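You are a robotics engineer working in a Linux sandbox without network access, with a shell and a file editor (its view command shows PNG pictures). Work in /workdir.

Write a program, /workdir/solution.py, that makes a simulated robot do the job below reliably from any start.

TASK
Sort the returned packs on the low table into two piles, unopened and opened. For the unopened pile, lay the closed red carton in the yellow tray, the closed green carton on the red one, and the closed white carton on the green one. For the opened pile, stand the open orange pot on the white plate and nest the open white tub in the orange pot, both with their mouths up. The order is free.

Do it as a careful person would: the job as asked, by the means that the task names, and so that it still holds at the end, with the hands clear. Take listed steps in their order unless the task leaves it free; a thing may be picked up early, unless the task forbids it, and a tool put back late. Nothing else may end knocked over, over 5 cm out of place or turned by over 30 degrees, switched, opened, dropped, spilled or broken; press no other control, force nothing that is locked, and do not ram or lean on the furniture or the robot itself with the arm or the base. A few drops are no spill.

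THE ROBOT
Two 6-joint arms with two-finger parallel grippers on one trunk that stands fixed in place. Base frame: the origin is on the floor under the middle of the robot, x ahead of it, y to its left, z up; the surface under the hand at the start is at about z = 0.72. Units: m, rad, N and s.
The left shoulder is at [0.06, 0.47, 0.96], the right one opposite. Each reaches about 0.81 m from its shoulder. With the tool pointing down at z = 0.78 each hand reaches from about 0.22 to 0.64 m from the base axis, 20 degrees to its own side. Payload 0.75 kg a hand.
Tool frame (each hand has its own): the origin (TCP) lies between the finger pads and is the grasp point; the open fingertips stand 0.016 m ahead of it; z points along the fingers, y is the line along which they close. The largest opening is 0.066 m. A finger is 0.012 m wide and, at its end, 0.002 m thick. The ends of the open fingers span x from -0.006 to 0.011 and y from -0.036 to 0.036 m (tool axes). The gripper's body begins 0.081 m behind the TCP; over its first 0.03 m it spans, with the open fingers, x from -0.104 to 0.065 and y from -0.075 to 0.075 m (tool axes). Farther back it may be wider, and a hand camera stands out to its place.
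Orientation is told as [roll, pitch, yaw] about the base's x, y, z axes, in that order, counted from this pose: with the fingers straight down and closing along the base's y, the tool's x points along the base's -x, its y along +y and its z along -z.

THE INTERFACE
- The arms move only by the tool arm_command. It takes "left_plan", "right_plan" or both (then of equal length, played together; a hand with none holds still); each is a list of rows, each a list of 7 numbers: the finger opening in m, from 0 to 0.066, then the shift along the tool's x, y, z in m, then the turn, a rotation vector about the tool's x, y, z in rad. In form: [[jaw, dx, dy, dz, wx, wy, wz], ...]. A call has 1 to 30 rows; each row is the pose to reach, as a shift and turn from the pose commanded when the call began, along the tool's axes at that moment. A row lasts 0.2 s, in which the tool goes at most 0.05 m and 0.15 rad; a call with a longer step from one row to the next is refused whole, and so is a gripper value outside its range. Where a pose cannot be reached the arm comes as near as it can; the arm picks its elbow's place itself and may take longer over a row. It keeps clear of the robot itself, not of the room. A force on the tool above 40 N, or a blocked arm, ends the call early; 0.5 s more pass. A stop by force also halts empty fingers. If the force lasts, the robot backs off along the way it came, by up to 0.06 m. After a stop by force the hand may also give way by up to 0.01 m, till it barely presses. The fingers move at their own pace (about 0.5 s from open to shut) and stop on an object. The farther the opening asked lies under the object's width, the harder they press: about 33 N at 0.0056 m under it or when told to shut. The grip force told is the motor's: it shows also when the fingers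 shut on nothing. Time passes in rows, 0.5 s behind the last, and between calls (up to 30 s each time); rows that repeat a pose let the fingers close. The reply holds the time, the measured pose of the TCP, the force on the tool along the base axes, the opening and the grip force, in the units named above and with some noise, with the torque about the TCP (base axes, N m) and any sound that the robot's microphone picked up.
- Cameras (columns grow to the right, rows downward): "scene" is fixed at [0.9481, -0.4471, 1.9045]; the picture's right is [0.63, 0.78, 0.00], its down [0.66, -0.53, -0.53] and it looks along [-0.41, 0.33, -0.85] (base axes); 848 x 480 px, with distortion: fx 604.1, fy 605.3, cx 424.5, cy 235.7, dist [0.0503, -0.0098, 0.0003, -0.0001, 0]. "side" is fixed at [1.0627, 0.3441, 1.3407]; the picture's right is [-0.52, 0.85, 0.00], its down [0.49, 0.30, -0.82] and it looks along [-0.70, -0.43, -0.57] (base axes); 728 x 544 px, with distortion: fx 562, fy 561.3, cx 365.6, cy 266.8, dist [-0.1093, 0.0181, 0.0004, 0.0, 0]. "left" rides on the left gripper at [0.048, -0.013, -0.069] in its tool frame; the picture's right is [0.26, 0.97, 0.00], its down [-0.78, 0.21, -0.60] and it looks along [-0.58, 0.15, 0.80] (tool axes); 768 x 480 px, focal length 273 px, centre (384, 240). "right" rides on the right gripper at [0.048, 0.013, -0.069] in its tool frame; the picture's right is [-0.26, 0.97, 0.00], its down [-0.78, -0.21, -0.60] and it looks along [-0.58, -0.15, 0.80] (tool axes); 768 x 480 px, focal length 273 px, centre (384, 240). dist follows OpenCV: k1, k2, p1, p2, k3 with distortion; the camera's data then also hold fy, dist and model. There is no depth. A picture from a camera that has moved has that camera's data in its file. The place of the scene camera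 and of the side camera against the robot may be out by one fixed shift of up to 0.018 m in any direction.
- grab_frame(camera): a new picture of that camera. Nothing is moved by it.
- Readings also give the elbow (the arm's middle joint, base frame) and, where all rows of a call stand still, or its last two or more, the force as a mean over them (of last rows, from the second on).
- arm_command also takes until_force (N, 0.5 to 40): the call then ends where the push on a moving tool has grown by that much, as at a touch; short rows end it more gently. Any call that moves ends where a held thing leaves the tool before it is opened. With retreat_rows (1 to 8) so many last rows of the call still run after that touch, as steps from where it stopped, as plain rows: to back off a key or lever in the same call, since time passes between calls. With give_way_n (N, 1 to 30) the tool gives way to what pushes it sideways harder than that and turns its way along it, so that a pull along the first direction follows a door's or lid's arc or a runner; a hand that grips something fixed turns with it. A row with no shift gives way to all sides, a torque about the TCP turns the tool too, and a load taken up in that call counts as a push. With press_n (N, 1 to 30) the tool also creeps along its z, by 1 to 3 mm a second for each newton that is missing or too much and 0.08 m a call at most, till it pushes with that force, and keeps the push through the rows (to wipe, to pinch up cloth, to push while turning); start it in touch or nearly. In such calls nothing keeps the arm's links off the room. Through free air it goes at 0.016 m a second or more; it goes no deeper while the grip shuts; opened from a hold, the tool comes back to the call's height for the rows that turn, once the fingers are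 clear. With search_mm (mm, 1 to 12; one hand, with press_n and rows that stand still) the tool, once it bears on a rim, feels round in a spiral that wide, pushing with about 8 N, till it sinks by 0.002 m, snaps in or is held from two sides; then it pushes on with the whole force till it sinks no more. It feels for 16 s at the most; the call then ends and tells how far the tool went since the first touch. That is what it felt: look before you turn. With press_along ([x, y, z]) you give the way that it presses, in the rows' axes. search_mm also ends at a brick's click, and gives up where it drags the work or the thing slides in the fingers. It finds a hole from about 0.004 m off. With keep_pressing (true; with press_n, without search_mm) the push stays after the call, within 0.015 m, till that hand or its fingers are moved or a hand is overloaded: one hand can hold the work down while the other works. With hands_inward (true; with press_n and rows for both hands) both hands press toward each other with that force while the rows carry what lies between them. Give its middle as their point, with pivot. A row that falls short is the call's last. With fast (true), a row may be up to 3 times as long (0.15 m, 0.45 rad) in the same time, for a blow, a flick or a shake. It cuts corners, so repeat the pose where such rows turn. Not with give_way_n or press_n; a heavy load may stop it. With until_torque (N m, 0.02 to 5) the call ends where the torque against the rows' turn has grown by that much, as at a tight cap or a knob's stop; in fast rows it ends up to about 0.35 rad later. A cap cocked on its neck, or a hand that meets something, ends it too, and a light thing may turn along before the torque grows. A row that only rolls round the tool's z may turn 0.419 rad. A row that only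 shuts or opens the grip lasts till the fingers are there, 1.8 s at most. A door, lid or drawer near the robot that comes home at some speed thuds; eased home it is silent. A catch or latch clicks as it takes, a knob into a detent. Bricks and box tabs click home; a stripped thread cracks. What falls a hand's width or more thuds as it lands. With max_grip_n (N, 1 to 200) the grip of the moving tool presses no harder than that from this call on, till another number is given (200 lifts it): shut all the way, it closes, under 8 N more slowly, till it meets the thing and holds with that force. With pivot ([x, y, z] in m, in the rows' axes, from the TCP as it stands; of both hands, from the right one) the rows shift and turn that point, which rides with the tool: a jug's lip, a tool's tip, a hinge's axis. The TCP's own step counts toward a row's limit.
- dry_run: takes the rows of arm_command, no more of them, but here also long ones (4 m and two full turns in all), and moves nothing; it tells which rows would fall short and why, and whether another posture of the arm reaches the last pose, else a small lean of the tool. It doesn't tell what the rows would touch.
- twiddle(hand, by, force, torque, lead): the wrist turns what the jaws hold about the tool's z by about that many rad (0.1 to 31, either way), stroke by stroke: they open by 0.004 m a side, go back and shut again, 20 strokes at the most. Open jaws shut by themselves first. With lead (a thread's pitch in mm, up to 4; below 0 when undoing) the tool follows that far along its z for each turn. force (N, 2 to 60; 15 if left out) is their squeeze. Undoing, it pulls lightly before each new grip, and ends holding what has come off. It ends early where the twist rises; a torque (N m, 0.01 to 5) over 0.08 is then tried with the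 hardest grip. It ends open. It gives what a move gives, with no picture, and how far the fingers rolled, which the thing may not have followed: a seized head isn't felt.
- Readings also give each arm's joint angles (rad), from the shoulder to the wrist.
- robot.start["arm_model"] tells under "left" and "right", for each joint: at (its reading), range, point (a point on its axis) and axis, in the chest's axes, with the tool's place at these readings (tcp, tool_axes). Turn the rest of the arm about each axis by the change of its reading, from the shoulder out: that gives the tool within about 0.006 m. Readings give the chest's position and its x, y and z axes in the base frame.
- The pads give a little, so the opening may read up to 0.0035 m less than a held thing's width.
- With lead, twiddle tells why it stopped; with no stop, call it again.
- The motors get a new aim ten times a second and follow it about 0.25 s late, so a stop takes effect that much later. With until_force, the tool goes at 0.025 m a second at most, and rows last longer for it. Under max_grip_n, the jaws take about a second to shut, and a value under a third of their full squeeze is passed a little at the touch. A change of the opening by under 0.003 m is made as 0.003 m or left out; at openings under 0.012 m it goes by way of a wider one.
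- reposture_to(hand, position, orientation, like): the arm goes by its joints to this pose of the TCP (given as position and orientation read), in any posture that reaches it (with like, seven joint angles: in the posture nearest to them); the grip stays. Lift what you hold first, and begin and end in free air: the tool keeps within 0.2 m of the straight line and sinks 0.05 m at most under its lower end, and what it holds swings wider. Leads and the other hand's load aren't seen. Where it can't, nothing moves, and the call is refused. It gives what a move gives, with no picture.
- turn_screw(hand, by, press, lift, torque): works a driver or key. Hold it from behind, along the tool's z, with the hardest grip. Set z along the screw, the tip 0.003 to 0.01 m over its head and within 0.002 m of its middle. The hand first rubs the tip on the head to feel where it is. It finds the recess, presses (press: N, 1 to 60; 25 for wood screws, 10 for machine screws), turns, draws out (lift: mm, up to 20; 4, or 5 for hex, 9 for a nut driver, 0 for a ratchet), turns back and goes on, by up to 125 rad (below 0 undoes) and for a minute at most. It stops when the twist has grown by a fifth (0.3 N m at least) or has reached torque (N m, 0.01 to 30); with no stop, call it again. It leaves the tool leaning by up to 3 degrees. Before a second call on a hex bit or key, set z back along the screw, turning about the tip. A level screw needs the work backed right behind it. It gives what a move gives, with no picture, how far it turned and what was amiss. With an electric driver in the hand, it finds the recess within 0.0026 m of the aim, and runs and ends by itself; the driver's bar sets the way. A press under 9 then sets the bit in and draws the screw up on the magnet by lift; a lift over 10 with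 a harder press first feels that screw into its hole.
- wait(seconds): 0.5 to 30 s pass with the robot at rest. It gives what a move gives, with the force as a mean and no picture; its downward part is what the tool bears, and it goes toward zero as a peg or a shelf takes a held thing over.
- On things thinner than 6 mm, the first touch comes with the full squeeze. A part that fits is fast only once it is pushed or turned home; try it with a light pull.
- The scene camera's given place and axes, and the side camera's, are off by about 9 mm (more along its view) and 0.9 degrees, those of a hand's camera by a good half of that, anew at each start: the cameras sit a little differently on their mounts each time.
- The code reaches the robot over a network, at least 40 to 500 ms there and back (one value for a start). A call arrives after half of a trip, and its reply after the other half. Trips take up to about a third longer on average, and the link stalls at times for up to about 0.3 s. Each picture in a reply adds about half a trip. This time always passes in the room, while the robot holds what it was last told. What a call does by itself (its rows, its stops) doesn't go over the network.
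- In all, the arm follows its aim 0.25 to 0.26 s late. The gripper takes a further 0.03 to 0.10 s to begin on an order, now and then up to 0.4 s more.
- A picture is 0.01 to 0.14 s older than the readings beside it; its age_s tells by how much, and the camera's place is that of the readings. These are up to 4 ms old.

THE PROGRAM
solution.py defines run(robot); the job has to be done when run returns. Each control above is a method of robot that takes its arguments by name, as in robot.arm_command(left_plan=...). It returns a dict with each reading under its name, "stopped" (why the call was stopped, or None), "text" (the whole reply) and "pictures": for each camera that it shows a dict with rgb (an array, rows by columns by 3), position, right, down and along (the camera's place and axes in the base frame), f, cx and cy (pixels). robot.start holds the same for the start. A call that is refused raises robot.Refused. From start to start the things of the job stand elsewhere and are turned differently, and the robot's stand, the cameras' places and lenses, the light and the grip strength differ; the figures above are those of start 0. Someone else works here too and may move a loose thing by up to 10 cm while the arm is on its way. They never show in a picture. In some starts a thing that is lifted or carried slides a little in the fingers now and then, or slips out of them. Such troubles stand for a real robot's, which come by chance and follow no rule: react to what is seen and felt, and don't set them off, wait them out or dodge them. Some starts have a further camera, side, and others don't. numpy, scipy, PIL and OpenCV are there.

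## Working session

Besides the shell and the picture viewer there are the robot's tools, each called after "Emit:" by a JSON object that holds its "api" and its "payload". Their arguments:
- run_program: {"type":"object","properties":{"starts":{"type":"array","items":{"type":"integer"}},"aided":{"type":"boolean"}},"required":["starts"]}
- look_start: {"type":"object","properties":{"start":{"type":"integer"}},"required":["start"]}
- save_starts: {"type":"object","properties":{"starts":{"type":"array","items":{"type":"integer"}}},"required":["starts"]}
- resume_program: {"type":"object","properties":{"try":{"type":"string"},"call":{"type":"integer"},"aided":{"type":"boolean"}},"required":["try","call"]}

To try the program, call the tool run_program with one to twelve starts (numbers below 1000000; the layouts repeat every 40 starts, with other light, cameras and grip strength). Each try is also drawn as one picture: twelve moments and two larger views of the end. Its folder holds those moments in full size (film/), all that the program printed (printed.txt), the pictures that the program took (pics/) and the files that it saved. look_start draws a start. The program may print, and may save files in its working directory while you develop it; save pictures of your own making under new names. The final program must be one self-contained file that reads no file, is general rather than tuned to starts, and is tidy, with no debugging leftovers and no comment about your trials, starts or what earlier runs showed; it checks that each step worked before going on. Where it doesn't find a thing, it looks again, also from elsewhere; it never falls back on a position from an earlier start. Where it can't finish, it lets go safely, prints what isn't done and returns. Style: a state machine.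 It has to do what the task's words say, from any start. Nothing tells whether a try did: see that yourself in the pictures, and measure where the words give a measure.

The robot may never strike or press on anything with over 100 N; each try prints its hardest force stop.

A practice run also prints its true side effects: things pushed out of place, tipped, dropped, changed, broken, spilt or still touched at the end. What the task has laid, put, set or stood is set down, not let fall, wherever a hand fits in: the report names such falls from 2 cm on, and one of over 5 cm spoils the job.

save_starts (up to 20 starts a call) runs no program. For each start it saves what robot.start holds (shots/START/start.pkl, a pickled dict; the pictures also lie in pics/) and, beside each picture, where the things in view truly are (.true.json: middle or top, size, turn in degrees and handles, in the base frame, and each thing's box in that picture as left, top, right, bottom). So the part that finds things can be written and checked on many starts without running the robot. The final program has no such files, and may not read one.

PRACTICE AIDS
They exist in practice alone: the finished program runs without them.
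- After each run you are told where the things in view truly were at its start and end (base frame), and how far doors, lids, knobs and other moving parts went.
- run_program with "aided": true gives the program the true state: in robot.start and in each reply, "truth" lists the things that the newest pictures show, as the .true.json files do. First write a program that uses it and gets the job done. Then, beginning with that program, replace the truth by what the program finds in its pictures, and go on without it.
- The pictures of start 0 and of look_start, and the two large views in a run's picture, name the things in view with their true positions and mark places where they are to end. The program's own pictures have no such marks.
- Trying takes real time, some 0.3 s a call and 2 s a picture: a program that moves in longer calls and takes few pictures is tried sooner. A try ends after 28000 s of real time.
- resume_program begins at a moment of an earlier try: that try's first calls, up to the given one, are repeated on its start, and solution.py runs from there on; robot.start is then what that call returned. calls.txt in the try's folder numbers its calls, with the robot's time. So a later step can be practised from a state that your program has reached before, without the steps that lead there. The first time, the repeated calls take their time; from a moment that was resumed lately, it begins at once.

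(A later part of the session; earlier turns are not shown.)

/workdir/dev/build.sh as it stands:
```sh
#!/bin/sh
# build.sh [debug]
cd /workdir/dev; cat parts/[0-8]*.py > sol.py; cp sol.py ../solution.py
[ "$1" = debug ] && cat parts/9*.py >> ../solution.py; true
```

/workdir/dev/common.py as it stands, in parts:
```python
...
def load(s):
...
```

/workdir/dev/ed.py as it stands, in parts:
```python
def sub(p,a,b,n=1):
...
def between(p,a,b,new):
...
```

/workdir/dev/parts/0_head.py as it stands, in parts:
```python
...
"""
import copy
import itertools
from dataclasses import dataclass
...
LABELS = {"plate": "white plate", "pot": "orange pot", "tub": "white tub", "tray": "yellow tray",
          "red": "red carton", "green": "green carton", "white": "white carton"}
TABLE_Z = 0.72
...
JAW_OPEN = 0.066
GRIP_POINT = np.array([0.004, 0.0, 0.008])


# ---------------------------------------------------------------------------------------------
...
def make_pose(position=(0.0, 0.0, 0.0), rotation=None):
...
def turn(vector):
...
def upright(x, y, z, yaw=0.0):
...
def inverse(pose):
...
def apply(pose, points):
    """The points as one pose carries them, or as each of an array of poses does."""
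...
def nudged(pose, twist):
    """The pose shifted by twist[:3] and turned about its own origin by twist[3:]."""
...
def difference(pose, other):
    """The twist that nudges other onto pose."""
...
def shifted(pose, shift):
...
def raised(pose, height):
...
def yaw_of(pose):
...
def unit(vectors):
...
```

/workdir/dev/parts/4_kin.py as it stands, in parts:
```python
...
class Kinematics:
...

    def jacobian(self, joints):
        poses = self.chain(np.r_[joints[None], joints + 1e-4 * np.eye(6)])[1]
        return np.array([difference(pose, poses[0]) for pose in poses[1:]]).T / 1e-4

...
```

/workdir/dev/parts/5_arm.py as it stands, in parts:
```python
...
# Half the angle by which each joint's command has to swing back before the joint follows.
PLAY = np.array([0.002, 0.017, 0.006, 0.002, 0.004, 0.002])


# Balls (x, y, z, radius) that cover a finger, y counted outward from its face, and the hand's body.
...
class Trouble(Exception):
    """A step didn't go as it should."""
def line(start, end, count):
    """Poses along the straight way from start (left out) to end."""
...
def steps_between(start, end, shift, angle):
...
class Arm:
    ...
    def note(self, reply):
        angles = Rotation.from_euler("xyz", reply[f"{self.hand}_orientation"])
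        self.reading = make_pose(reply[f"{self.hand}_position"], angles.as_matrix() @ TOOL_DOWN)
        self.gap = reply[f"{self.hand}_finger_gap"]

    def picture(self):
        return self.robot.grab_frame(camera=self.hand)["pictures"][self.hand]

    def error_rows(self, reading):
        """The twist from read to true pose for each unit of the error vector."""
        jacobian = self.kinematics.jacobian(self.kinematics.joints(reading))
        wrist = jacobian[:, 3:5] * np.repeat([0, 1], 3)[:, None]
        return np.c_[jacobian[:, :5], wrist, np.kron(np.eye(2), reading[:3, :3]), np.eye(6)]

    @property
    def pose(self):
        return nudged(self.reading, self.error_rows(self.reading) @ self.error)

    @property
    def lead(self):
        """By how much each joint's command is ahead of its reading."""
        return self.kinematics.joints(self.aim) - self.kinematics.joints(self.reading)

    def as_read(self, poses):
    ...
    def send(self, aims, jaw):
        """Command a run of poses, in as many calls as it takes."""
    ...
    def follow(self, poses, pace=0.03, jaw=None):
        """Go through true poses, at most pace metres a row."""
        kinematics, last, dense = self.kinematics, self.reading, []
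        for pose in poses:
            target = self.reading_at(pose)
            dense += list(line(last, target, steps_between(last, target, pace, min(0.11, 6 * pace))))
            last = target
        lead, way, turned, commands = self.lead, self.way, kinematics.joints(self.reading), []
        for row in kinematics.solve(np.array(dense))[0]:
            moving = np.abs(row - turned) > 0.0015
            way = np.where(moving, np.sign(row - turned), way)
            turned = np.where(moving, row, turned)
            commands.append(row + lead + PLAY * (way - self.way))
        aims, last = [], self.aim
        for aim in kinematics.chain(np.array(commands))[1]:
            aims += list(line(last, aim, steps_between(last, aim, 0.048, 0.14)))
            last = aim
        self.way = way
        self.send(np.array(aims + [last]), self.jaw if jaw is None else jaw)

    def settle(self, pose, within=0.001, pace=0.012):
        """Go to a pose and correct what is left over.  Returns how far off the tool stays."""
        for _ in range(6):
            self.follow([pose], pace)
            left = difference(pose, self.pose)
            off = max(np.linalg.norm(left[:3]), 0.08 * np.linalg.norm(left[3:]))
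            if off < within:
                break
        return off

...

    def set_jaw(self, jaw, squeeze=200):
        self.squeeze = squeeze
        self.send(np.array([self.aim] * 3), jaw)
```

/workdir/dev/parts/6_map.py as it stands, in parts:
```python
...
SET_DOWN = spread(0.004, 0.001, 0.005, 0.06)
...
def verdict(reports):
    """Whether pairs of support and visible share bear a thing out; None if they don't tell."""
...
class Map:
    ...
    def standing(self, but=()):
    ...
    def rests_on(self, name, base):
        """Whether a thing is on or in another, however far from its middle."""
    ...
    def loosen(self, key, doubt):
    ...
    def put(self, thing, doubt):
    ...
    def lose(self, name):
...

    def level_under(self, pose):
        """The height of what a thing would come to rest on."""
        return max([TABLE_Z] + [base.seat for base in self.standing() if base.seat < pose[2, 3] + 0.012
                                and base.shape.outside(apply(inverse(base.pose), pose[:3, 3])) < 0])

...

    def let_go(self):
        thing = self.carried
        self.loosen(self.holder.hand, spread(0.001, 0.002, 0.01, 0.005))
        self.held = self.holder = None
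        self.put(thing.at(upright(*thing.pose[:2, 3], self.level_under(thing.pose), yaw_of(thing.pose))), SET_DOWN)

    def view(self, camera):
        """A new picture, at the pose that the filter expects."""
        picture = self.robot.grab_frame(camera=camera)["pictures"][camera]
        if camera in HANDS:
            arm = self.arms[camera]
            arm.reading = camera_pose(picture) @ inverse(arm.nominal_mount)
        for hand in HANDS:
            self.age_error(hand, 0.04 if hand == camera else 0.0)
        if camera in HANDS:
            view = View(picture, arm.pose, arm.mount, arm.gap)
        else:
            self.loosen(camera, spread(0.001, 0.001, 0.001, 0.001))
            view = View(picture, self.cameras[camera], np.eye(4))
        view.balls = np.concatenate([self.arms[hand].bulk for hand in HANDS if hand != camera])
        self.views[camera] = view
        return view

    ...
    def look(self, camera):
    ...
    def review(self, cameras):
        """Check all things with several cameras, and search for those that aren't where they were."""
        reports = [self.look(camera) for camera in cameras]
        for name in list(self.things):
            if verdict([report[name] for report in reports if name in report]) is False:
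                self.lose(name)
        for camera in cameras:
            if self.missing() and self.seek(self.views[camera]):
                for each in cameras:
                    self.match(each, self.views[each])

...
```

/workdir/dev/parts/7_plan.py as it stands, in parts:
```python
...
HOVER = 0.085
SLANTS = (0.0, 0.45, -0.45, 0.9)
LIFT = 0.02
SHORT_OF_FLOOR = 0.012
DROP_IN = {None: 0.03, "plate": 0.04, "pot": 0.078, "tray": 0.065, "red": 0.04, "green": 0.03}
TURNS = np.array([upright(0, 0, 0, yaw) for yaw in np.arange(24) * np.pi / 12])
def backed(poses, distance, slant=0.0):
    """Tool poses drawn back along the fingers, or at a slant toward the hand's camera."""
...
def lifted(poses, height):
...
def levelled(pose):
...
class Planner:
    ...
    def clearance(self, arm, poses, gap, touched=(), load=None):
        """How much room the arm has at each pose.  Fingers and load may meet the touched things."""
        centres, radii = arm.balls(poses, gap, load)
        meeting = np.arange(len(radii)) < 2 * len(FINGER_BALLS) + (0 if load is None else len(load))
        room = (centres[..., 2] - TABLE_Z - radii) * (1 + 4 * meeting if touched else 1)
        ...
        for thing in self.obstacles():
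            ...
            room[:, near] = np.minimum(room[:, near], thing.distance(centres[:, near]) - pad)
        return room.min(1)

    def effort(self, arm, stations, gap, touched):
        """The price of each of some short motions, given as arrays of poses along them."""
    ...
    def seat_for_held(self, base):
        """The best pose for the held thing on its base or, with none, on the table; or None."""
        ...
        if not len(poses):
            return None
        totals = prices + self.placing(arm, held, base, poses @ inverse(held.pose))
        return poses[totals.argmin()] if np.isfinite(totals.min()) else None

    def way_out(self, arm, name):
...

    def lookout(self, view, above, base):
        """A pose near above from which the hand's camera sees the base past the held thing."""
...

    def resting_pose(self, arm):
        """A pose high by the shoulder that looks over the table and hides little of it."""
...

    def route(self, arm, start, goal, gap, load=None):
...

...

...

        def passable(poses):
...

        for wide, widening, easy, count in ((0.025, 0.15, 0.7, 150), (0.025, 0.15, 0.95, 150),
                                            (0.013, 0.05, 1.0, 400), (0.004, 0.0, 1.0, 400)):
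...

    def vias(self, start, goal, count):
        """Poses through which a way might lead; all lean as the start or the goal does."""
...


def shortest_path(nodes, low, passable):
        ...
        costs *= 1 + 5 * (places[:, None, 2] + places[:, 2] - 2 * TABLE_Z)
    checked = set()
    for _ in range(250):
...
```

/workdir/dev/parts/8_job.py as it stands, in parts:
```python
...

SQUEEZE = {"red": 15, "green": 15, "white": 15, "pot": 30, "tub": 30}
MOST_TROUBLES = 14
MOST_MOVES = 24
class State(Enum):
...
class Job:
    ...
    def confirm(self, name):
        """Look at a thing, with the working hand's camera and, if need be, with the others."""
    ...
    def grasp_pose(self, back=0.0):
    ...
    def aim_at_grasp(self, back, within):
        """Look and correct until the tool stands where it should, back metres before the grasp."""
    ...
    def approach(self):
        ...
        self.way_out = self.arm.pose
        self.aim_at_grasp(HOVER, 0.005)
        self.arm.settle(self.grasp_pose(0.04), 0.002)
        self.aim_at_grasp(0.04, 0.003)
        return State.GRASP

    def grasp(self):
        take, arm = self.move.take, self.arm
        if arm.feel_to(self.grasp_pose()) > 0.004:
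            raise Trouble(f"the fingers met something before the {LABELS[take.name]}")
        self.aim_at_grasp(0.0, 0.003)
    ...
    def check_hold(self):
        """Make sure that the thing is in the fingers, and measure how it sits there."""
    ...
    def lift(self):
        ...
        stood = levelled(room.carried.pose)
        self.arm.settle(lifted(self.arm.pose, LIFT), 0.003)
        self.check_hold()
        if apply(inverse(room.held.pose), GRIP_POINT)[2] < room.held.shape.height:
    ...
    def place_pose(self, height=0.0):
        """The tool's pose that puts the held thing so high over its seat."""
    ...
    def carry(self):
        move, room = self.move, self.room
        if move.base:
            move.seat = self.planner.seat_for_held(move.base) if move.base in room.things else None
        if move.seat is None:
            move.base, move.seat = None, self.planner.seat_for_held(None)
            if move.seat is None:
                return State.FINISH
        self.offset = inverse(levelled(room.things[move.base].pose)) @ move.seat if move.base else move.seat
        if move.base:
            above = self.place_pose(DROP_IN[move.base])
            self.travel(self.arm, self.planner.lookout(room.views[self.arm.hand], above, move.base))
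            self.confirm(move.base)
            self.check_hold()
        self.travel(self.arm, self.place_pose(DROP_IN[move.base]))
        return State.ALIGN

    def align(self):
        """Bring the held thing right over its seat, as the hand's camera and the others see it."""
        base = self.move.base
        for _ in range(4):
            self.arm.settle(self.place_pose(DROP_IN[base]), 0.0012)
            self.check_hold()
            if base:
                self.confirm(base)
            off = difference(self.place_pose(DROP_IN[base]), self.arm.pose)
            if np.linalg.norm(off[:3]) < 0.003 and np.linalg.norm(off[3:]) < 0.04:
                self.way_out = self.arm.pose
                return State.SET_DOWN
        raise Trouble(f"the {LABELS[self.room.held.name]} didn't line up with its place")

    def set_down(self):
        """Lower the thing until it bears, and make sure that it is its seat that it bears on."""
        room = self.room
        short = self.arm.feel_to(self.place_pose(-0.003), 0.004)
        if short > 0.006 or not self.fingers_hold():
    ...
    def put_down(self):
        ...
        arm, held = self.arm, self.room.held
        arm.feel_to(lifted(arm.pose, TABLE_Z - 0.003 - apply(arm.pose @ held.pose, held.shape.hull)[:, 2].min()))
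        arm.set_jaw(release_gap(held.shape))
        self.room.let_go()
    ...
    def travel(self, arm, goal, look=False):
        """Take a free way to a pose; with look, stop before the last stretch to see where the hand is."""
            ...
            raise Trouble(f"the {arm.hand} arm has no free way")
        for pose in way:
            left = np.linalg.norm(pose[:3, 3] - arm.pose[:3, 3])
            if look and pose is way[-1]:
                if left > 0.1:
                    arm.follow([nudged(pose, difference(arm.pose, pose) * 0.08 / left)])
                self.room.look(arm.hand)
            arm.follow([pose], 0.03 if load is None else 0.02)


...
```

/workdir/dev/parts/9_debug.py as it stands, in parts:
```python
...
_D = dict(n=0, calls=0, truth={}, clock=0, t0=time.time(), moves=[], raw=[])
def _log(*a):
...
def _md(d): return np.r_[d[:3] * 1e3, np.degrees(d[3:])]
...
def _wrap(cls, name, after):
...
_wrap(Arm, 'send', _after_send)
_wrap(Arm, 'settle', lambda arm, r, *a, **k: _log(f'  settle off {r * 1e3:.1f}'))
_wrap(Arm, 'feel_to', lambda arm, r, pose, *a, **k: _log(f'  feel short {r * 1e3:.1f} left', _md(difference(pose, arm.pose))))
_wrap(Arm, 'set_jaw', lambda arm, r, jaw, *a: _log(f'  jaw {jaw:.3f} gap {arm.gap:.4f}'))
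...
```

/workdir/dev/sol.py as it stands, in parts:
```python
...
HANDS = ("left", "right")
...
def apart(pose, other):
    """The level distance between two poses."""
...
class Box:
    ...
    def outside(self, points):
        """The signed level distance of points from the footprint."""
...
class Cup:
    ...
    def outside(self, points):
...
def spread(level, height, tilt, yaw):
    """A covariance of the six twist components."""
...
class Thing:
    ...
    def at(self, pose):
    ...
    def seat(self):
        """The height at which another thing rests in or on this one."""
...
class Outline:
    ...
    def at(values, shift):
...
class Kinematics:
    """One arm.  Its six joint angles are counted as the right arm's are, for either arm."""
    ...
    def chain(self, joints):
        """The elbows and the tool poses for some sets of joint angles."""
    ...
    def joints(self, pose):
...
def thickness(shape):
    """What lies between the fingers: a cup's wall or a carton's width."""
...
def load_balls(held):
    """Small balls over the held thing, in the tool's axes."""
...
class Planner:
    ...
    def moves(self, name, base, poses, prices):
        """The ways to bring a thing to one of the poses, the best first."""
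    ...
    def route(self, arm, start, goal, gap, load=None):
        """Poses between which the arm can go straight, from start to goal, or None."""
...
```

```bash
cd /workdir/dev; cat mv.py; cat > t15.py <<'E'
import sys, glob, pickle, numpy as np
from sol import *
from common import load
st,_=load(0)
K={h:Kinematics(h,st) for h in HANDS}
np.set_printoptions(precision=1,suppress=True,linewidth=200)
for run in sorted(glob.glob('../runs/00[67]_*')):
    M=pickle.load(open(run+'/moves.pkl','rb'))
    for hand in HANDS:
        k=K[hand]; ms=[m for m in M if m[2]==hand]; rows=[]
        for a,b in zip(ms,ms[1:]):
            if b[3]>9: continue
            qa,qb=k.joints(a[5]),k.joints(b[5]); lead=k.joints(b[4])-qb
            el=k.chain(qb[None])[0][0]; w=b[5][:3,3]-k.hand*b[5][:3,2]
            rows.append(np.r_[qb-qa,lead,np.linalg.norm((w-k.shoulder)[:2]),np.linalg.norm((w-el)[:2])])
        if len(rows)<20: continue
        R=np.array(rows); out=[]
        for j,lev in ((1,12),(2,13)):
            for sg in (1,-1):
                s=R[:,j]*sg>0.004
                for lo,hi in (((0,.42),(.42,.52),(.52,.7)) if j==1 else ((0,1),)):
                    t=s&(R[:,lev]>lo)&(R[:,lev]<=hi)
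                    out.append('%4.0f'%(np.median(R[t,6+j])*1e3) if t.sum()>1 else '   .')
                out.append('|')
        for j in (0,3,4,5):
            out.append(' q%d'%j+''.join('%4.0f'%(np.median(R[R[:,j]*sg>0.004,6+j])*1e3) if (R[:,j]*sg>0.004).sum()>1 else '   .' for sg in (1,-1)))
        print(run[8:],hand[0],*out)
E
export OMP_NUM_THREADS=1 OPENBLAS_NUM_THREADS=1; python t15.py
```

```text
from dbg import *
run,lo,hi=sys.argv[1],int(sys.argv[2]),int(sys.argv[3])
M=pickle.load(open(glob.glob(f'/workdir/runs/{run}*')[0]+'/moves.pkl','rb')); st,_=load(0); K={h:Kinematics(h,st) for h in HANDS}; last={}
np.set_printoptions(precision=0,suppress=True,linewidth=220,formatter={'float':lambda v:f'{v:4.0f}'})
for n,state,h,rows,aim,rd,pose,gap,F,ff in M:
    qa,qr=K[h].joints(aim),K[h].joints(rd)
    if lo<=n<=hi and h in last:
        print(n,state[:4],h[0],f'{rows:2d}','dcmd',(qa-last[h][0])*1e3,'dread',(qr-last[h][1])*1e3,'lead',(qa-qr)*1e3,'xyz',(aim-rd)[:3,3]*1e3,f'z{rd[2,3]*1e3:.1f}',np.array(F))
    last[h]=qa,qr
006_start0 l    8   15    5 |  -24  -38  -45 |    7 |   -5 |  q0   2  -2  q3   8   8  q4  -5  -7  q5  -1  -2
006_start0 r    .    8    5 |    .  -31  -39 |    3 |   -7 |  q0   0  -2  q3  -5  -6  q4  -0  -5  q5   2   1
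006_start17 l   11    7   -8 |  -19  -43  -45 |   11 |    4 |  q0  -2  -4  q3  -5  -9  q4   0  -6  q5   2  -0
006_start17 r    .   16    9 |   -4  -29    . |    1 |   -6 |  q0  -1  -3  q3   2   2  q4   3  -3  q5  -0  -0
006_start31 l    9   13    3 |    .  -34  -39 |    5 |   -7 |  q0   2  -3  q3  12   9  q4   1  -5  q5  -1  -6
006_start31 r   13   10    5 |  -18  -29  -36 |    8 |   -5 |  q0   2  -2  q3   6   4  q4   1  -7  q5   0  -5
006_start8 l   15   11    1 |    .  -39  -44 |    9 |   -2 |  q0   3  -2  q3   8   9  q4  -4  -9  q5   1  -2
006_start8 r    .    9    3 |    .  -29  -41 |   11 |   -4 |  q0   3  -2  q3  -8  -9  q4  -1  -9  q5   6   3
007_start10 r    9    4   -1 |  -29  -40  -45 |    7 |   -5 |  q0   4  -1  q3   5   3  q4  -2  -9  q5  -0  -2
007_start15 l   17   12    2 |    1  -36  -44 |    9 |   -4 |  q0   1  -5  q3   5   5  q4   2  -3  q5  -2  -4
007_start15 r    .    8    2 |    .  -28  -40 |    8 |   -1 |  q0   3  -1  q3  -5  -6  q4  -3  -6  q5   2  -2
007_start2 l   13    8    3 |  -19  -32  -42 |    7 |   -4 |  q0   2  -2  q3  -4  -6  q4  -3  -6  q5   4   1
007_start2 r    .   10    . |    .  -29    . |    5 |   -6 |  q0   4  -3  q3  -3  -6  q4  -1  -4  q5   6   3
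007_start22 l    .   12   -0 |   -8  -39  -43 |    7 |   -3 |  q0   1  -3  q3   7   5  q4  -6  -7  q5  -0  -4
007_start22 r   13   11    3 |    .  -29  -42 |    8 |   -3 |  q0   1  -2  q3  -8  -5  q4  -3  -7  q5  -0  -1
007_start29 l   17   12    7 |   -9  -30  -40 |    8 |   -4 |  q0   1  -2  q3   4   3  q4  -1  -7  q5   0  -3
007_start29 r   13    8    7 |   -8  -33  -41 |    7 |   -2 |  q0   2  -2  q3  -0  -2  q4  -1  -5  q5   2  -1
007_start3 l   19   13    4 |   -3  -36  -39 |   10 |   -4 |  q0   3  -1  q3   4   3  q4  -1  -7  q5   2  -2
007_start3 r    8    9    0 |    .    .  -41 |    8 |   -4 |  q0   3  -2  q3  -8 -14  q4  -0  -9  q5   7   5
007_start30 l   15   12    2 |    2  -35  -42 |    7 |   -5 |  q0   1  -4  q3   1   3  q4  -3  -8  q5   1  -0
007_start30 r   10    7   -3 |    .  -36  -43 |   15 |   -2 |  q0   1  -3  q3   1  -2  q4  -6 -10  q5   3  -1
007_start5 l    .   22    7 |    .  -32  -36 |   12 |   -4 |  q0   2   .  q3  -2  -6  q4  -4  -5  q5   1  -2
007_start5 r   12   10    3 |  -28  -38  -41 |    8 |   -3 |  q0   3  -2  q3  -4  -4  q4  -3  -7  q5   2   0
```

```bash
cd /workdir/dev; cat ed.py; cat > e20.py <<'E'
from ed import *
p='parts/4_kin.py'
sub(p,'''    def jacobian(self, joints):''','''    def overhang(self, joints):
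        """How far out from the shoulder's upright axis the wrist is."""
        return self.upper * np.sin(joints[1] + self.crank) + self.fore * np.sin(joints[1] + joints[2])

    def jacobian(self, joints):''')
p='parts/5_arm.py'
sub(p,'''PLAY = np.array([0.002, 0.017, 0.006, 0.002, 0.004, 0.002])

''','''PLAY = np.array([0.002, 0.020, 0.006, 0.002, 0.003, 0.002])
# By how much each joint sags for each metre that the wrist reaches out.
SAG = np.array([0.0, 0.08, 0.0, 0.0, 0.0, 0.0])
''')
sub(p,'''        self.gap = reply[f"{self.hand}_finger_gap"]
''','''        self.gap, self.force = reply[f"{self.hand}_finger_gap"], np.array(reply[f"{self.hand}_ft_force"])
''')
sub(p,'''        lead, way, turned, commands = self.lead, self.way, kinematics.joints(self.reading), []
''','''        way, turned, commands = self.way, kinematics.joints(self.reading), []
        lead = self.lead + SAG * kinematics.overhang(turned)
''')
sub(p,'''commands.append(row + lead + PLAY * (way - self.way))''','''commands.append(row + lead + PLAY * (way - self.way) - SAG * kinematics.overhang(row))''')
between(p,'    def settle(self','    def set_jaw','''    def rise_to(self, pose, pace):
        """Go to a pose, and on upward as long as the tool hangs below it."""
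        for _ in range(3):
            self.follow([pose], pace)
            if self.pose[2, 3] > pose[2, 3] - 0.005:
                break

    def settle(self, pose, within):
        """Go to a pose and correct what is left over."""
        for _ in range(4):
            self.follow([pose], 0.012)
            left = difference(pose, self.pose)
            if max(np.linalg.norm(left[:3]), 0.08 * np.linalg.norm(left[3:])) < within:
                break

    def feel_to(self, pose, heading, step=0.005):
        """Go along a heading to a pose, in short steps.  Returns how far before it the tool ended.

        A tool that is held up stays where it is, but stops pressing.
        """
        def ahead(target):
            return (target[:3, 3] - self.pose[:3, 3]) @ heading

        kinematics, lag, distance = self.kinematics, 0.0, max(ahead(pose), 0.0)
        backs = np.linspace(distance, 0.0, int(distance / step) + 2)[1:]
        for count, back in enumerate(np.r_[backs, 0.0, 0.0]):
            target = shifted(pose, -back * heading)
            if lag < 0.002:
                free_lead, free_way = self.lead, self.way
            self.follow([target], step)
            lag = max(0.0, 0.6 * lag + ahead(target))
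            if lag > (0.010 if -self.force @ heading > 8.5 else 0.025):
                eased = kinematics.pose(kinematics.joints(self.reading) + free_lead)
                self.send(line(self.aim, eased, 3), self.jaw)
                self.way = free_way
                break
            if count >= len(backs) - 1 and ahead(pose) < 0.004:
                break
        return ahead(pose)

''')
p='parts/6_map.py'
between(p,'    def level_under','    @property\n    def carried','''    def base_under(self, pose):
        """The thing on which another would come to rest from this pose; None for the table."""
        bases = [base for base in self.standing() if base.seat < pose[2, 3] + 0.015
                 and base.shape.outside(apply(inverse(base.pose), pose[:3, 3])) < 0]
        return max(bases, key=lambda base: base.seat, default=None)

''')
between(p,'    def let_go','    def view(self','''    def let_go(self):
        """Put the held thing back on the map.  The pot goes where the tub in it has pushed it."""
        thing = self.carried
        base = self.base_under(thing.pose)
        self.loosen(self.holder.hand, spread(0.001, 0.002, 0.01, 0.005))
        self.held = self.holder = None
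        pose = upright(*thing.pose[:2, 3], base.seat if base else TABLE_Z, yaw_of(thing.pose))
        self.put(thing.at(pose), SET_DOWN)
        if base and base.name == "pot":
            self.put(base.at(upright(*pose[:2, 3], base.pose[2, 3])), SET_DOWN)

''')
sub(p,'''        for name in list(self.things):
            if verdict([report[name] for report in reports if name in report]) is False:
                self.lose(name)
''','''        verdicts = {name: verdict([report[name] for report in reports if name in report]) for name in self.things}
        for name in verdicts:
            if verdicts[name] is False and not any(verdicts[top] and self.rests_on(top, name) for top in verdicts):
                self.lose(name)
''')
p='parts/7_plan.py'
sub(p,'LIFT = 0.02\n','LIFT = 0.024\n')
sub(p,'DROP_IN = {None: 0.03, "plate": 0.04, "pot": 0.078, "tray": 0.065, "red": 0.04, "green": 0.03}','DROP_IN = {None: 0.024, "plate": 0.032, "pot": 0.073, "tray": 0.058, "red": 0.028, "green": 0.022}')
between(p,'    def lookout','    def resting_pose','')
between(p,'        for wide, widening, easy, count in','\n\n\n\n' if False else '    return None\n\n\n' if False else '        return None\n\n    def vias','''        floor = None if load is None else TABLE_Z - apply(start, load[:, :3])[:, 2].min() + start[2, 3]
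        for wide, widening, easy, count in ((0.022, 0.15, 0.7, 150), (0.022, 0.15, 0.95, 150),
                                            (0.013, 0.05, 1.0, 400), (0.004, 0.0, 1.0, 400)):
            vias = self.vias(start, goal, count, floor)
            nodes = np.r_[ends, vias[passable(vias)][:40 + count // 4]]
            path = shortest_path(nodes, floor, lambda a, b: passable(
                line(a, b, steps_between(a, b, 0.012, 0.08))).all())
            if path:
                return path
''')
between(p,'    def vias','    checked = set()','''    def vias(self, start, goal, count, floor):
        """Poses through which a way might lead; all lean as the start or the goal does.

        floor is the tool's height at which its load would touch the table; many poses lie just over it.
        """
        poses = [raised(end, height) for end in (start, goal) for height in (0.02, 0.045, 0.07, 0.1, 0.14, 0.2)]
        poses += [backed(end, distance, slant) for end in (start, goal) for distance in (0.04, 0.08)
                  for slant in SLANTS]
        for number in range(count):
            share = self.random.uniform()
            place = (1 - share) * start[:3, 3] + share * goal[:3, 3] + self.random.normal(0, [0.07, 0.07, 0])
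            place[2] += 0.3 * self.random.uniform() ** 2
            if floor and number % 3:
                place[2] = (floor + LIFT, goal[2, 3] + 0.006)[number % 3 - 1]
            spin = turn([0.0, 0.0, self.random.normal(0, 0.9)])
            poses.append(make_pose(place, spin @ (start if self.random.uniform() > share else goal)[:3, :3]))
        return np.array(poses)


def shortest_path(nodes, floor, passable):
    """The cheapest passable way from the first node to the second.  Height over a floor costs."""
    places, axes = nodes[:, :3, 3], nodes[:, :3, :3].reshape(-1, 9)
    costs = (np.linalg.norm(places[:, None] - places, axis=-1) + 0.02
             + 0.04 * np.linalg.norm(axes[:, None] - axes, axis=-1))
    if floor:
        costs *= 1 + 20 * np.abs(places[:, None, 2] + places[:, 2] - 2 * (floor + LIFT))
''')
p='parts/0_head.py'
sub(p,'import copy\n','')
sub(p,'GRIP_POINT = np.array([0.004, 0.0, 0.008])\n','GRIP_POINT = np.array([0.004, 0.0, 0.008])\nDOWN = np.array([0.0, 0.0, -1.0])\n')
p='parts/8_job.py'
sub(p,'MOST_TROUBLES = 14','MOST_TROUBLES = 24')
sub(p,'''        self.arm.settle(self.grasp_pose(0.04), 0.002)
''','''        self.arm.settle(self.grasp_pose(0.04), 0.003)
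''')
sub(p,'''self.aim_at_grasp(0.04, 0.003)''','''self.aim_at_grasp(0.04, 0.004)''')
sub(p,'''self.aim_at_grasp(HOVER, 0.005)''','''self.aim_at_grasp(HOVER, 0.008)''')
sub(p,'''        if arm.feel_to(self.grasp_pose()) > 0.004:
''','''        pose = self.grasp_pose()
        if arm.feel_to(pose, unit(difference(pose, self.grasp_pose(HOVER))[:3])) > 0.005:
''')
sub(p,'''        self.arm.settle(lifted(self.arm.pose, LIFT), 0.003)
''','''        self.arm.rise_to(lifted(self.arm.pose, LIFT), 0.012)
''')
between(p,'        move, room = self.move, self.room\n        if move.base:','    def set_down','''        move, room = self.move, self.room
        if move.base in room.things:
            self.confirm(move.base)
        if move.base:
            move.seat = self.planner.seat_for_held(move.base) if move.base in room.things else None
        if move.seat is None:
            move.base, move.seat = None, self.planner.seat_for_held(None)
            if move.seat is None:
                return State.FINISH
        self.offset = inverse(levelled(room.things[move.base].pose)) @ move.seat if move.base else move.seat
        self.travel(self.arm, self.place_pose(DROP_IN[move.base]), look=True)
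        return State.ALIGN

    def align(self):
        """Bring the held thing right over its seat, as the hand's camera and the others see it."""
        base = self.move.base
        for _ in range(4):
            self.check_hold()
            if base:
                self.confirm(base)
            above = self.place_pose(DROP_IN[base])
            off = difference(above, self.arm.pose)
            if np.linalg.norm(off[:2]) < 0.005 and -0.015 < off[2] < 0.01 and np.linalg.norm(off[3:]) < 0.05:
                self.way_out = self.arm.pose
                return State.SET_DOWN
            if np.linalg.norm(off[:2]) > 0.03:
                break
            self.arm.follow([raised(above, np.clip(-off[2], -0.004, 0.008))], 0.012)
        raise Trouble(f"the {LABELS[self.room.held.name]} didn't line up with its place")

''')
sub(p,'self.arm.feel_to(self.place_pose(-0.003), 0.004)','self.arm.feel_to(self.place_pose(-0.003), DOWN, 0.004)')
sub(p,'''        arm.feel_to(lifted(arm.pose, TABLE_Z - 0.003 - apply(arm.pose @ held.pose, held.shape.hull)[:, 2].min()))
''','''        height = apply(arm.pose @ held.pose, held.shape.hull)[:, 2].min() - TABLE_Z
        arm.feel_to(lifted(arm.pose, -0.003 - height), DOWN)
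''')
sub(p,'''            arm.follow([pose], 0.03 if load is None else 0.02)
''','''            arm.rise_to(pose, 0.03 if load is None else 0.02)
''')
sub(p,'''        for pose in way:
            left = np.linalg.norm(pose[:3, 3] - arm.pose[:3, 3])
            if look and pose is way[-1]:
                if left > 0.1:
                    arm.follow([nudged(pose, difference(arm.pose, pose) * 0.08 / left)])
                self.room.look(arm.hand)
            arm.rise_to(pose, 0.03 if load is None else 0.02)
''','''        pace = 0.03 if load is None else 0.02
        for pose in way:
            left = np.linalg.norm(pose[:3, 3] - arm.pose[:3, 3])
            if look and pose is way[-1]:
                if left > 0.11:
                    arm.rise_to(nudged(pose, difference(arm.pose, pose) * 0.09 / left), pace)
                self.room.look(arm.hand)
            arm.rise_to(pose, pace)
''')
p='parts/9_debug.py'
sub(p,"_log(f'  settle off {r * 1e3:.1f}')","_log('  settle off %.1f' % (1e3 * np.linalg.norm(difference(a[0], arm.pose)[:3])))")
sub(p,"_wrap(Arm, 'feel_to'","_wrap(Arm, 'rise_to', lambda arm, r, pose, *a, **k: _log('  via', pose[:3, 3] * 1e3, 'off', _md(difference(arm.pose, pose))[:3]) if _D['job'].room.held else 0)\n_wrap(Arm, 'feel_to'")
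E
python e20.py; ./build.sh debug; grep -n "def route" -A32 parts/7_plan.py | tail -16; cat t8.py
```

```text
def sub(p,a,b,n=1):
    p='/workdir/dev/'+p; s=open(p).read(); assert s.count(a)>=1,(p,a); open(p,'w').write(s.replace(a,b,n))
def between(p,a,b,new):
    p='/workdir/dev/'+p; s=open(p).read(); i=s.index(a); j=s.index(b,i); open(p,'w').write(s[:i]+new+s[j:])
333-
334-        floor = None if load is None else TABLE_Z - apply(start, load[:, :3])[:, 2].min() + start[2, 3]
335-        for wide, widening, easy, count in ((0.022, 0.15, 0.7, 150), (0.022, 0.15, 0.95, 150),
336-                                            (0.013, 0.05, 1.0, 400), (0.004, 0.0, 1.0, 400)):
337-            vias = self.vias(start, goal, count, floor)
338-            nodes = np.r_[ends, vias[passable(vias)][:40 + count // 4]]
339-            path = shortest_path(nodes, floor, lambda a, b: passable(
340-                line(a, b, steps_between(a, b, 0.012, 0.08))).all())
341-            if path:
342-                return path
343-        return None
344-
345-    def vias(self, start, goal, count, floor):
346-        """Poses through which a way might lead; all lean as the start or the goal does.
347-
348-        floor is the tool's height at which its load would touch the table; many poses lie just over it.
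# offline planner test on true layouts
from dbg import *
import time
class Fake:
    def __init__(s,st): s.start=st
    def grab_frame(s,camera): return {'pictures':s.start['pictures']}
def setup(s,rng=None):
    st,th=load(s); P=tposes(th); rb=Fake(st); arms={h:Arm(rb,h) for h in HANDS}; m=Map(rb,arms)
    for t in P.values(): m.put(t,LOOSE)
    m.drill=drill_parts(upright(*th['gun']['xy'],.72,np.radians(th['gun']['yaw'])))
    for h in HANDS: arms[h].reading=make_pose((.29,SIDE[h]*.44,1.12),turn([0,0,-SIDE[h]*.7])@TOOL_DOWN)
    return m,Planner(m)
def sim(m,pl):
    out=''
    for pile in PILES:
        for base,name in zip(pile,pile[1:]):
            for k in range(3):
                t=time.time(); mv=pl.options(name,base); x=None
                for c in mv[:10]:
                    if pl.routable(c): x=c; break
                    out+='!'
                if x is None: out+=f' {name}:FAIL({len(mv)})'; return out
                k=x.take; th=m.things[k.name]
                lean=np.degrees(np.arccos(-k.grip[2,2])); roll=np.degrees(tilt_of(k.stance@inverse(k.grip))); off=0 if th.shape.is_round else abs(apply(k.grip,GRIP_POINT)[0])*1e3
                out+=f" {k.name[:3]}{'' if x.base else '>T'}:{k.arm.hand[0]}{lean:.0f}"+(f'r{roll:.0f}' if roll>1 else '')+(f'o{off:.0f}' if off>1 else '')+('s' if k.slant else '')+f"/{x.price:.1f}"+(f'({time.time()-t:.0f}s)' if time.time()-t>9 else '')
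                m.put(th.at(x.seat),SET_DOWN)
                if x.base: break
    return out
if __name__=='__main__':
    for s in eval(sys.argv[1]):
        print(s,sim(*setup(s)),flush=True)
```

```bash
cd /workdir/dev; cat > e21.py <<'E'
from ed import *
p='parts/5_arm.py'
between(p,'        kinematics, lag, distance = self.kinematics','    def set_jaw','''        kinematics, lag, distance = self.kinematics, 0.0, max(ahead(pose), 0.0)
        backs = np.linspace(distance, 0.0, int(distance / step) + 2)[1:]
        for back in np.r_[backs, 0.0, 0.0]:
            target = shifted(pose, -back * heading)
            if lag < 0.003:
                free_lead, free_way = self.lead, self.way
            self.follow([target], step)
            lag = max(0.0, 0.6 * lag + ahead(target))
            if lag > (0.010 if -self.force @ heading > 8.5 else 0.025) or not back and ahead(pose) < 0.004:
                break
        if lag > 0.005:
            eased = kinematics.pose(kinematics.joints(self.reading) + free_lead)
            self.send(line(self.aim, eased, 3), self.jaw)
            self.way = free_way
        return ahead(pose)

''')
sub('t8.py',"                m.put(th.at(x.seat),SET_DOWN)","""                tool=levelled(th.pose)@k.stance; pl.disregarded=k.name; a=lifted(tool,LIFT)
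                w=pl.route(k.arm,a,lifted(x.seat@k.grip,DROP_IN[x.base]),thickness(th.shape),load_balls(th.at(inverse(k.grip)))); pl.disregarded=None
                if w: out+='['+' '.join('%.0f@%.0f'%(apart(p,q)*100,((q@inverse(k.grip))[2,3]-.72)*100) for p,q in zip([a]+w,w))+']'
                m.put(th.at(x.seat),SET_DOWN)""")
E
python e21.py; ./build.sh debug; export OMP_NUM_THREADS=1 OPENBLAS_NUM_THREADS=1; (timeout 560 python t8.py "[0,3,5,29,31,1]" > /tmp/a.txt 2>&1 &  timeout 560 python t8.py "[15,17,30,4,8,19]" > /tmp/b.txt 2>&1; wait); cat /tmp/a.txt /tmp/b.txt
```

```text
0 !!! pot:r30/1.0(52s) tub:r35/1.1[10@10 13@8] red>T:l15r7s/8.1(17s)[11@2] red:l35/5.0(31s)[0@9 31@8 0@6] gre:l40/1.2[12@7 21@8 0@6] whi:l40/1.3[10@10 8@10]
3  pot:r30/0.8[11@4 13@4 2@4] tub:r35/0.9[14@2 14@12 7@8] red:l35/5.7(17s)[0@4 19@9 18@7] gre:l30/1.7[14@2 8@8 12@7] whi:l35r7/2.1[10@11 7@11]
5  pot:r16/0.3[10@2 13@4 14@4] tub:r20/0.4[10@9 10@10 0@8] red:l20o31/9.7(19s)[1@6 18@7] gre:l30/1.4[0@9 26@8 4@7] whi:l25/1.8[0@4 9@11 6@11]
29  pot:r25/0.6[11@4 8@4 4@4] tub:r30/0.7[19@2 11@13 7@8] red:l30r7o15/7.9(15s)[3@5 9@3 4@8 12@7] gre>T:l0r7/3.8[3@2] gre:l40/1.3[0@9 23@8 3@7] whi>T:l5/2.7[9@2] whi:l40/1.2[12@2 10@11 8@11]
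31  pot:r7/0.0[2@4 10@4 6@4] tub:r6/0.1[3@2 10@9 8@9 1@8] red:l15/1.1[6@7 16@8 0@6] gre:l25/0.5[7@9 20@9 3@6] whi:l20/0.6[0@6 11@10 5@10]
1  pot:r16/0.2[7@4 9@4 3@4] tub:r20/0.4[7@2 14@9 5@8] red:l25/3.7[10@7 9@7 18@8 0@6] gre:l30/0.9[10@2 7@7 13@8 0@6] whi:l25r7/2.3[0@7 10@10 8@9]
15  pot:r30/0.7[6@3 25@6 3@4] tub:r35/0.9[12@2 15@12 7@8] red>T:l0/9.2(18s)[1@2] red:l30o31/8.0(23s)[11@8 12@7] gre:l35o12/2.1[11@2 4@8 13@7] whi:l40r7/2.4[0@5 10@11 9@11]
17  pot:l4/0.0[3@5 13@4 6@4] tub:l15/0.4[18@2 8@9 9@10 0@8] red:r25r11s/6.8(14s)[6@3 5@3 6@3 19@11 6@6] gre:l25/0.3[10@2 6@7 16@8 0@6] whi:l40/1.4[3@2 8@10 10@10]
30  pot:r25/0.5[8@4 12@4 2@4] tub:r25/0.7[11@2 10@9 10@9 1@8] red>T:l10/7.5(23s)[1@2] red:l35o15/6.3(32s)[3@8 15@11 13@7] gre:l30o12/1.9[6@2 11@12 18@7] whi>T:l10/2.8[5@2] whi:l40/1.2[13@11 10@11]
4  pot:r30/0.8[6@4 7@4 4@4] tub:r35/0.9[10@2 8@9 10@9 1@8] red:l35o15/6.0(20s)[1@6 1@9 24@8 10@7] gre:l40/2.2[16@2 4@7 15@7] whi:l35s/3.1[18@11 8@11]
8  pot:r25/0.6[10@2 2@4 8@4 4@4] tub:r30/0.8[11@2 13@13 7@8] red:l25/2.1[0@9 33@8 0@6] gre:l30/0.7[8@2 14@2 26@10 2@6] whi:l20/2.0[6@2 15@10 6@10]
19  pot:r30/0.9[15@2 2@4 11@4 4@4] tub:r35/1.0[3@2 7@9 12@9 1@8] red:l35/6.4(21s)[5@7 8@7 27@8 3@6] gre:l30s/3.4[4@2 12@2 4@7 12@8 0@6] whi:l40/1.4[12@10 8@10]
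```

```bash
cd /workdir/dev; cat > e22.py <<'E'
from ed import *
p='parts/7_plan.py'
sub(p,'LIFT = 0.024\n','LIFT = 0.02\n')
sub(p,'''        return room.min(1)

    def effort''','''        if load is not None:
            room[:, :len(load)] *= 1.4
        return room.min(1)

    def effort''')
between(p,'        floor = None if load is None','        return None\n\n    def vias','''        low = None if load is None else start[2, 3] - apply(start, load[:, :3])[:, 2].min() + TABLE_Z + LIFT
        for wide, widening, easy, count, weight in ((0.022, 0.15, 0.7, 60, 20), (0.022, 0.15, 0.95, 60, 20),
                                                    (0.018, 0.10, 0.95, 100, 3), (0.013, 0.05, 1.0, 400, 0),
                                                    (0.004, 0.0, 1.0, 400, 0)):
            levels = (low, goal[2, 3] + 0.006) if low and weight else ()
            vias = self.vias(start, goal, count, levels)
            nodes = np.r_[ends, vias[passable(vias)][:130]]
            tolls = weight * np.abs(nodes[:, 2, 3] - low) if low else np.zeros(len(nodes))
            path = shortest_path(nodes, tolls, lambda a, b: passable(
                line(a, b, steps_between(a, b, 0.012, 0.08))).all())
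            if path:
                return path
''')
between(p,'    def vias','    checked = set()','''    def vias(self, start, goal, count, levels):
        """Poses through which a way might lead, also at some given heights; all lean as an end does."""
        poses = [raised(end, height) for end in (start, goal) for height in (0.02, 0.045, 0.07, 0.1, 0.14, 0.2)]
        poses += [backed(end, distance, slant) for end in (start, goal) for distance in (0.04, 0.08)
                  for slant in SLANTS]
        for _ in range(count):
            share = self.random.uniform()
            x, y, z = (1 - share) * start[:3, 3] + share * goal[:3, 3] + self.random.normal(0, [0.07, 0.07, 0])
            spin = turn([0.0, 0.0, self.random.normal(0, 0.9)])
            axes = spin @ (start if self.random.uniform() > share else goal)[:3, :3]
            poses += [make_pose((x, y, height), axes) for height in (z + 0.3 * self.random.uniform() ** 2, *levels)]
        return np.array(poses)


def shortest_path(nodes, tolls, passable):
    """The cheapest passable way from the first node to the second; the tolls make steps dearer."""
    places, axes = nodes[:, :3, 3], nodes[:, :3, :3].reshape(-1, 9)
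    costs = (np.linalg.norm(places[:, None] - places, axis=-1) + 0.02
             + 0.04 * np.linalg.norm(axes[:, None] - axes, axis=-1)) * (1 + tolls[:, None] + tolls)
''')
E
python e22.py; ./build.sh debug; export OMP_NUM_THREADS=1 OPENBLAS_NUM_THREADS=1; (timeout 560 python t8.py "[0,3,5,29,31,1]" > /tmp/a.txt 2>&1 &  timeout 560 python t8.py "[15,17,30,4,8,19]" > /tmp/b.txt 2>&1; wait); cat /tmp/a.txt /tmp/b.txt
```

```text
0  pot:r35/1.0[6@8 27@4] tub:r35/1.1[10@9 11@8] red>T:l15r7s/8.1(15s)[11@2] red:l35/5.0(30s)[4@6 14@11 14@6] gre:l40/1.2[8@7 24@8 0@6] whi:l40/1.3[8@9 10@10]
3  pot:r30/0.8[15@4 10@4] tub:r35/0.9[14@2 8@9 13@8] red:l35/5.7(23s)[21@2 0@8 18@7] gre:l30/1.7[15@2 12@8 8@7] whi:l35r7/2.1[7@2 6@11 8@11]
5  pot:r16/0.3(12s)[18@2 33@2 0@4 18@4] tub:r20/0.4[13@9 9@8] red:l20o31/9.7(17s)[13@8 6@7] gre:l30/1.4[8@2 0@8 7@8 17@7] whi:l25/1.8[4@2 8@11 8@11]
29  pot:r25/0.6[15@4 8@4] tub:r30/0.7[20@2 6@9 13@8] red:l30r7o15/7.9(12s)[10@2 3@2 11@8 8@7] gre>T:l0r7/3.8[3@2] gre:l40/1.3[8@2 7@4 0@8 22@7] whi>T:l5/2.7[9@2] whi:l40/1.2[11@2 10@11 7@11]
31  pot:r7/0.0[0@4 18@4] tub:r6/0.1[17@9 5@8] red:l15/1.1[9@2 0@7 17@6] gre:l25/0.5[6@9 24@6] whi:l20/0.6[0@6 13@10 3@10]
1  pot:r16/0.2[7@4 12@4] tub:r20/0.4[7@2 12@9 5@8] red:l25/3.7[3@5 14@7 17@6] gre:l30/0.9[13@2 5@2 5@7 12@6] whi:l25r7/2.3[5@5 7@10 8@9]
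15  pot:r30/0.7[15@2 5@4 15@4] tub:r35/0.9[13@2 10@9 10@8] red>T:l0/9.2(20s)[1@2] red:l30o31/8.0(23s)[12@8 11@7] gre:l35o12/2.1[6@2 3@7 14@7] whi:l40r7/2.4[6@11 10@11]
17  pot:l4/0.0[10@4 12@4] tub:l15/0.4[14@2 8@9 14@8]! red:r20r11s/6.8(29s)[13@3 0@7 10@7 5@6] gre:l25/0.7[18@7 15@6] whi:l40/1.4[1@2 16@10 5@10]
30  pot:r25/0.5[8@4 14@4] tub:r25/0.7[10@2 12@9 10@8] red>T:l10/7.5(23s)[1@2] red:l35o15/6.3(28s)[2@2 5@8 5@8 18@8 2@7] gre:l30o12/1.9[10@2 0@7 8@8 17@7] whi>T:l10/2.8[5@2] whi:l40/1.2[11@11 10@11]
4  pot:r30/0.8[7@4 11@4] tub:r35/0.9[14@2 5@9 13@8] red:l35o15/6.0(21s)[2@2 4@8 29@7] gre:l40/2.2[6@2 21@8 8@7] whi:l35s/3.1[11@2 5@8 5@10 7@11]
8  pot:r25/0.6[16@4 9@4] tub:r30/0.8[11@2 13@9 11@8] red:l25/2.1[0@7 11@9 23@6] gre:l30/0.7(16s)[12@2 25@7 10@6] whi:l20/2.0[9@2 6@10 10@10]
19  pot:r30/0.9[28@4 4@4] tub:r35/1.0[11@9 11@8] red:l35/6.4(18s)[14@7 10@7 14@6] gre:l30s/3.4[16@2 3@7 12@6] whi:l40/1.4[13@10 7@10]
```

```bash
cd /workdir/dev; python - <<'E'
from ed import *
sub('parts/7_plan.py','((0.022, 0.15, 0.7, 60, 20), (0.022, 0.15, 0.95, 60, 20),','((0.022, 0.15, 0.7, 70, 12), (0.022, 0.15, 0.95, 70, 12),')
sub('parts/8_job.py','"red": 15, "green": 15, "white": 15','"red": 24, "green": 24, "white": 24')
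E
./build.sh debug; cat lg.py al.py
```

```text
# lg.py RUNPREFIX [full] : compact view of logs
import sys,glob,re
for d in sorted(glob.glob('/workdir/runs/'+sys.argv[1]+'*')):
    print('==',d.split('/')[-1]); L=open(d+'/log.txt').read().split('\n'); line=''
    for l in L:
        m=re.match(r'\[ *(\d+) (\d+)s\] +(.*)',l)
        if not m: 
            if l.strip(): print(l[:200])
            continue
        n,t,b=m.groups()
        if b.startswith('MOVE'): print(line); line=f'[{n}] '+re.sub(r' +',' ',b.split(' jaw')[0])[5:]+' p'+b.split('price ')[1]+' |'
        elif b.startswith('TROUBLE'): line+=f' !![{n}]'+b[16:75]
        elif b.startswith('LOSE'): line+=f' {b}'
        elif b.startswith('find') and int(n)>20: line+=' '+re.sub(r'array| +',' ',b)[:60]
        elif b.startswith('held'):
            v=[float(x) for x in re.search(r'\[(.*)\]',b).group(1).split()]; line+=f" h{b[5:9]}({v[0]:.0f},{v[1]:.0f},{v[2]:.0f};{max(map(abs,v[3:])):.0f})"
        elif b.startswith('feel'): line+=' f'+b.split()[2]
        elif b.startswith('jaw 0.000'): line+=' g'+b.split()[3][3:]
        elif b.startswith('REPLY'): line+=' REPLY'
    print(line)
# al.py RUNPREFIX names : relative error (held - base, vs truth) at SET_DOWN
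import sys,glob,re,numpy as np
for d in sorted(glob.glob('/workdir/runs/'+sys.argv[1]+'*')):
    E={};S={};out=''
    for l in open(d+'/log.txt'):
        if 'MOVE' in l: name,base=re.search(r'MOVE (\w+)->(\w+)',l).groups(); name,base=name[:3],base[:3]; lean=re.search(r'lean (\d+)',l).group(1)
        if '#' in l:
            cam=re.search(r'#\d+ (\w+)',l).group(1)
            for n,sup,v in re.findall(r'(\w\w\w)\*? ([\d.]+)/[\d.]+(?:\[([^\]]*)\])?',l):
                if v: E[n]=np.array([int(x) for x in v.split(',') if x])
                S[n,cam[0]]=sup
        if 'SET_DOWN (' in l and base!='Non' and name in sys.argv[2]:
            out+=f" {name}/{lean}:{E[name]-E.get(base,0*E[name])}".replace('[ ','[')+(f"s{S.get((name,'s'))}" if name in 'pot tub' else '')
    print(d.split('/')[-1],re.sub(' +',' ',out))
```

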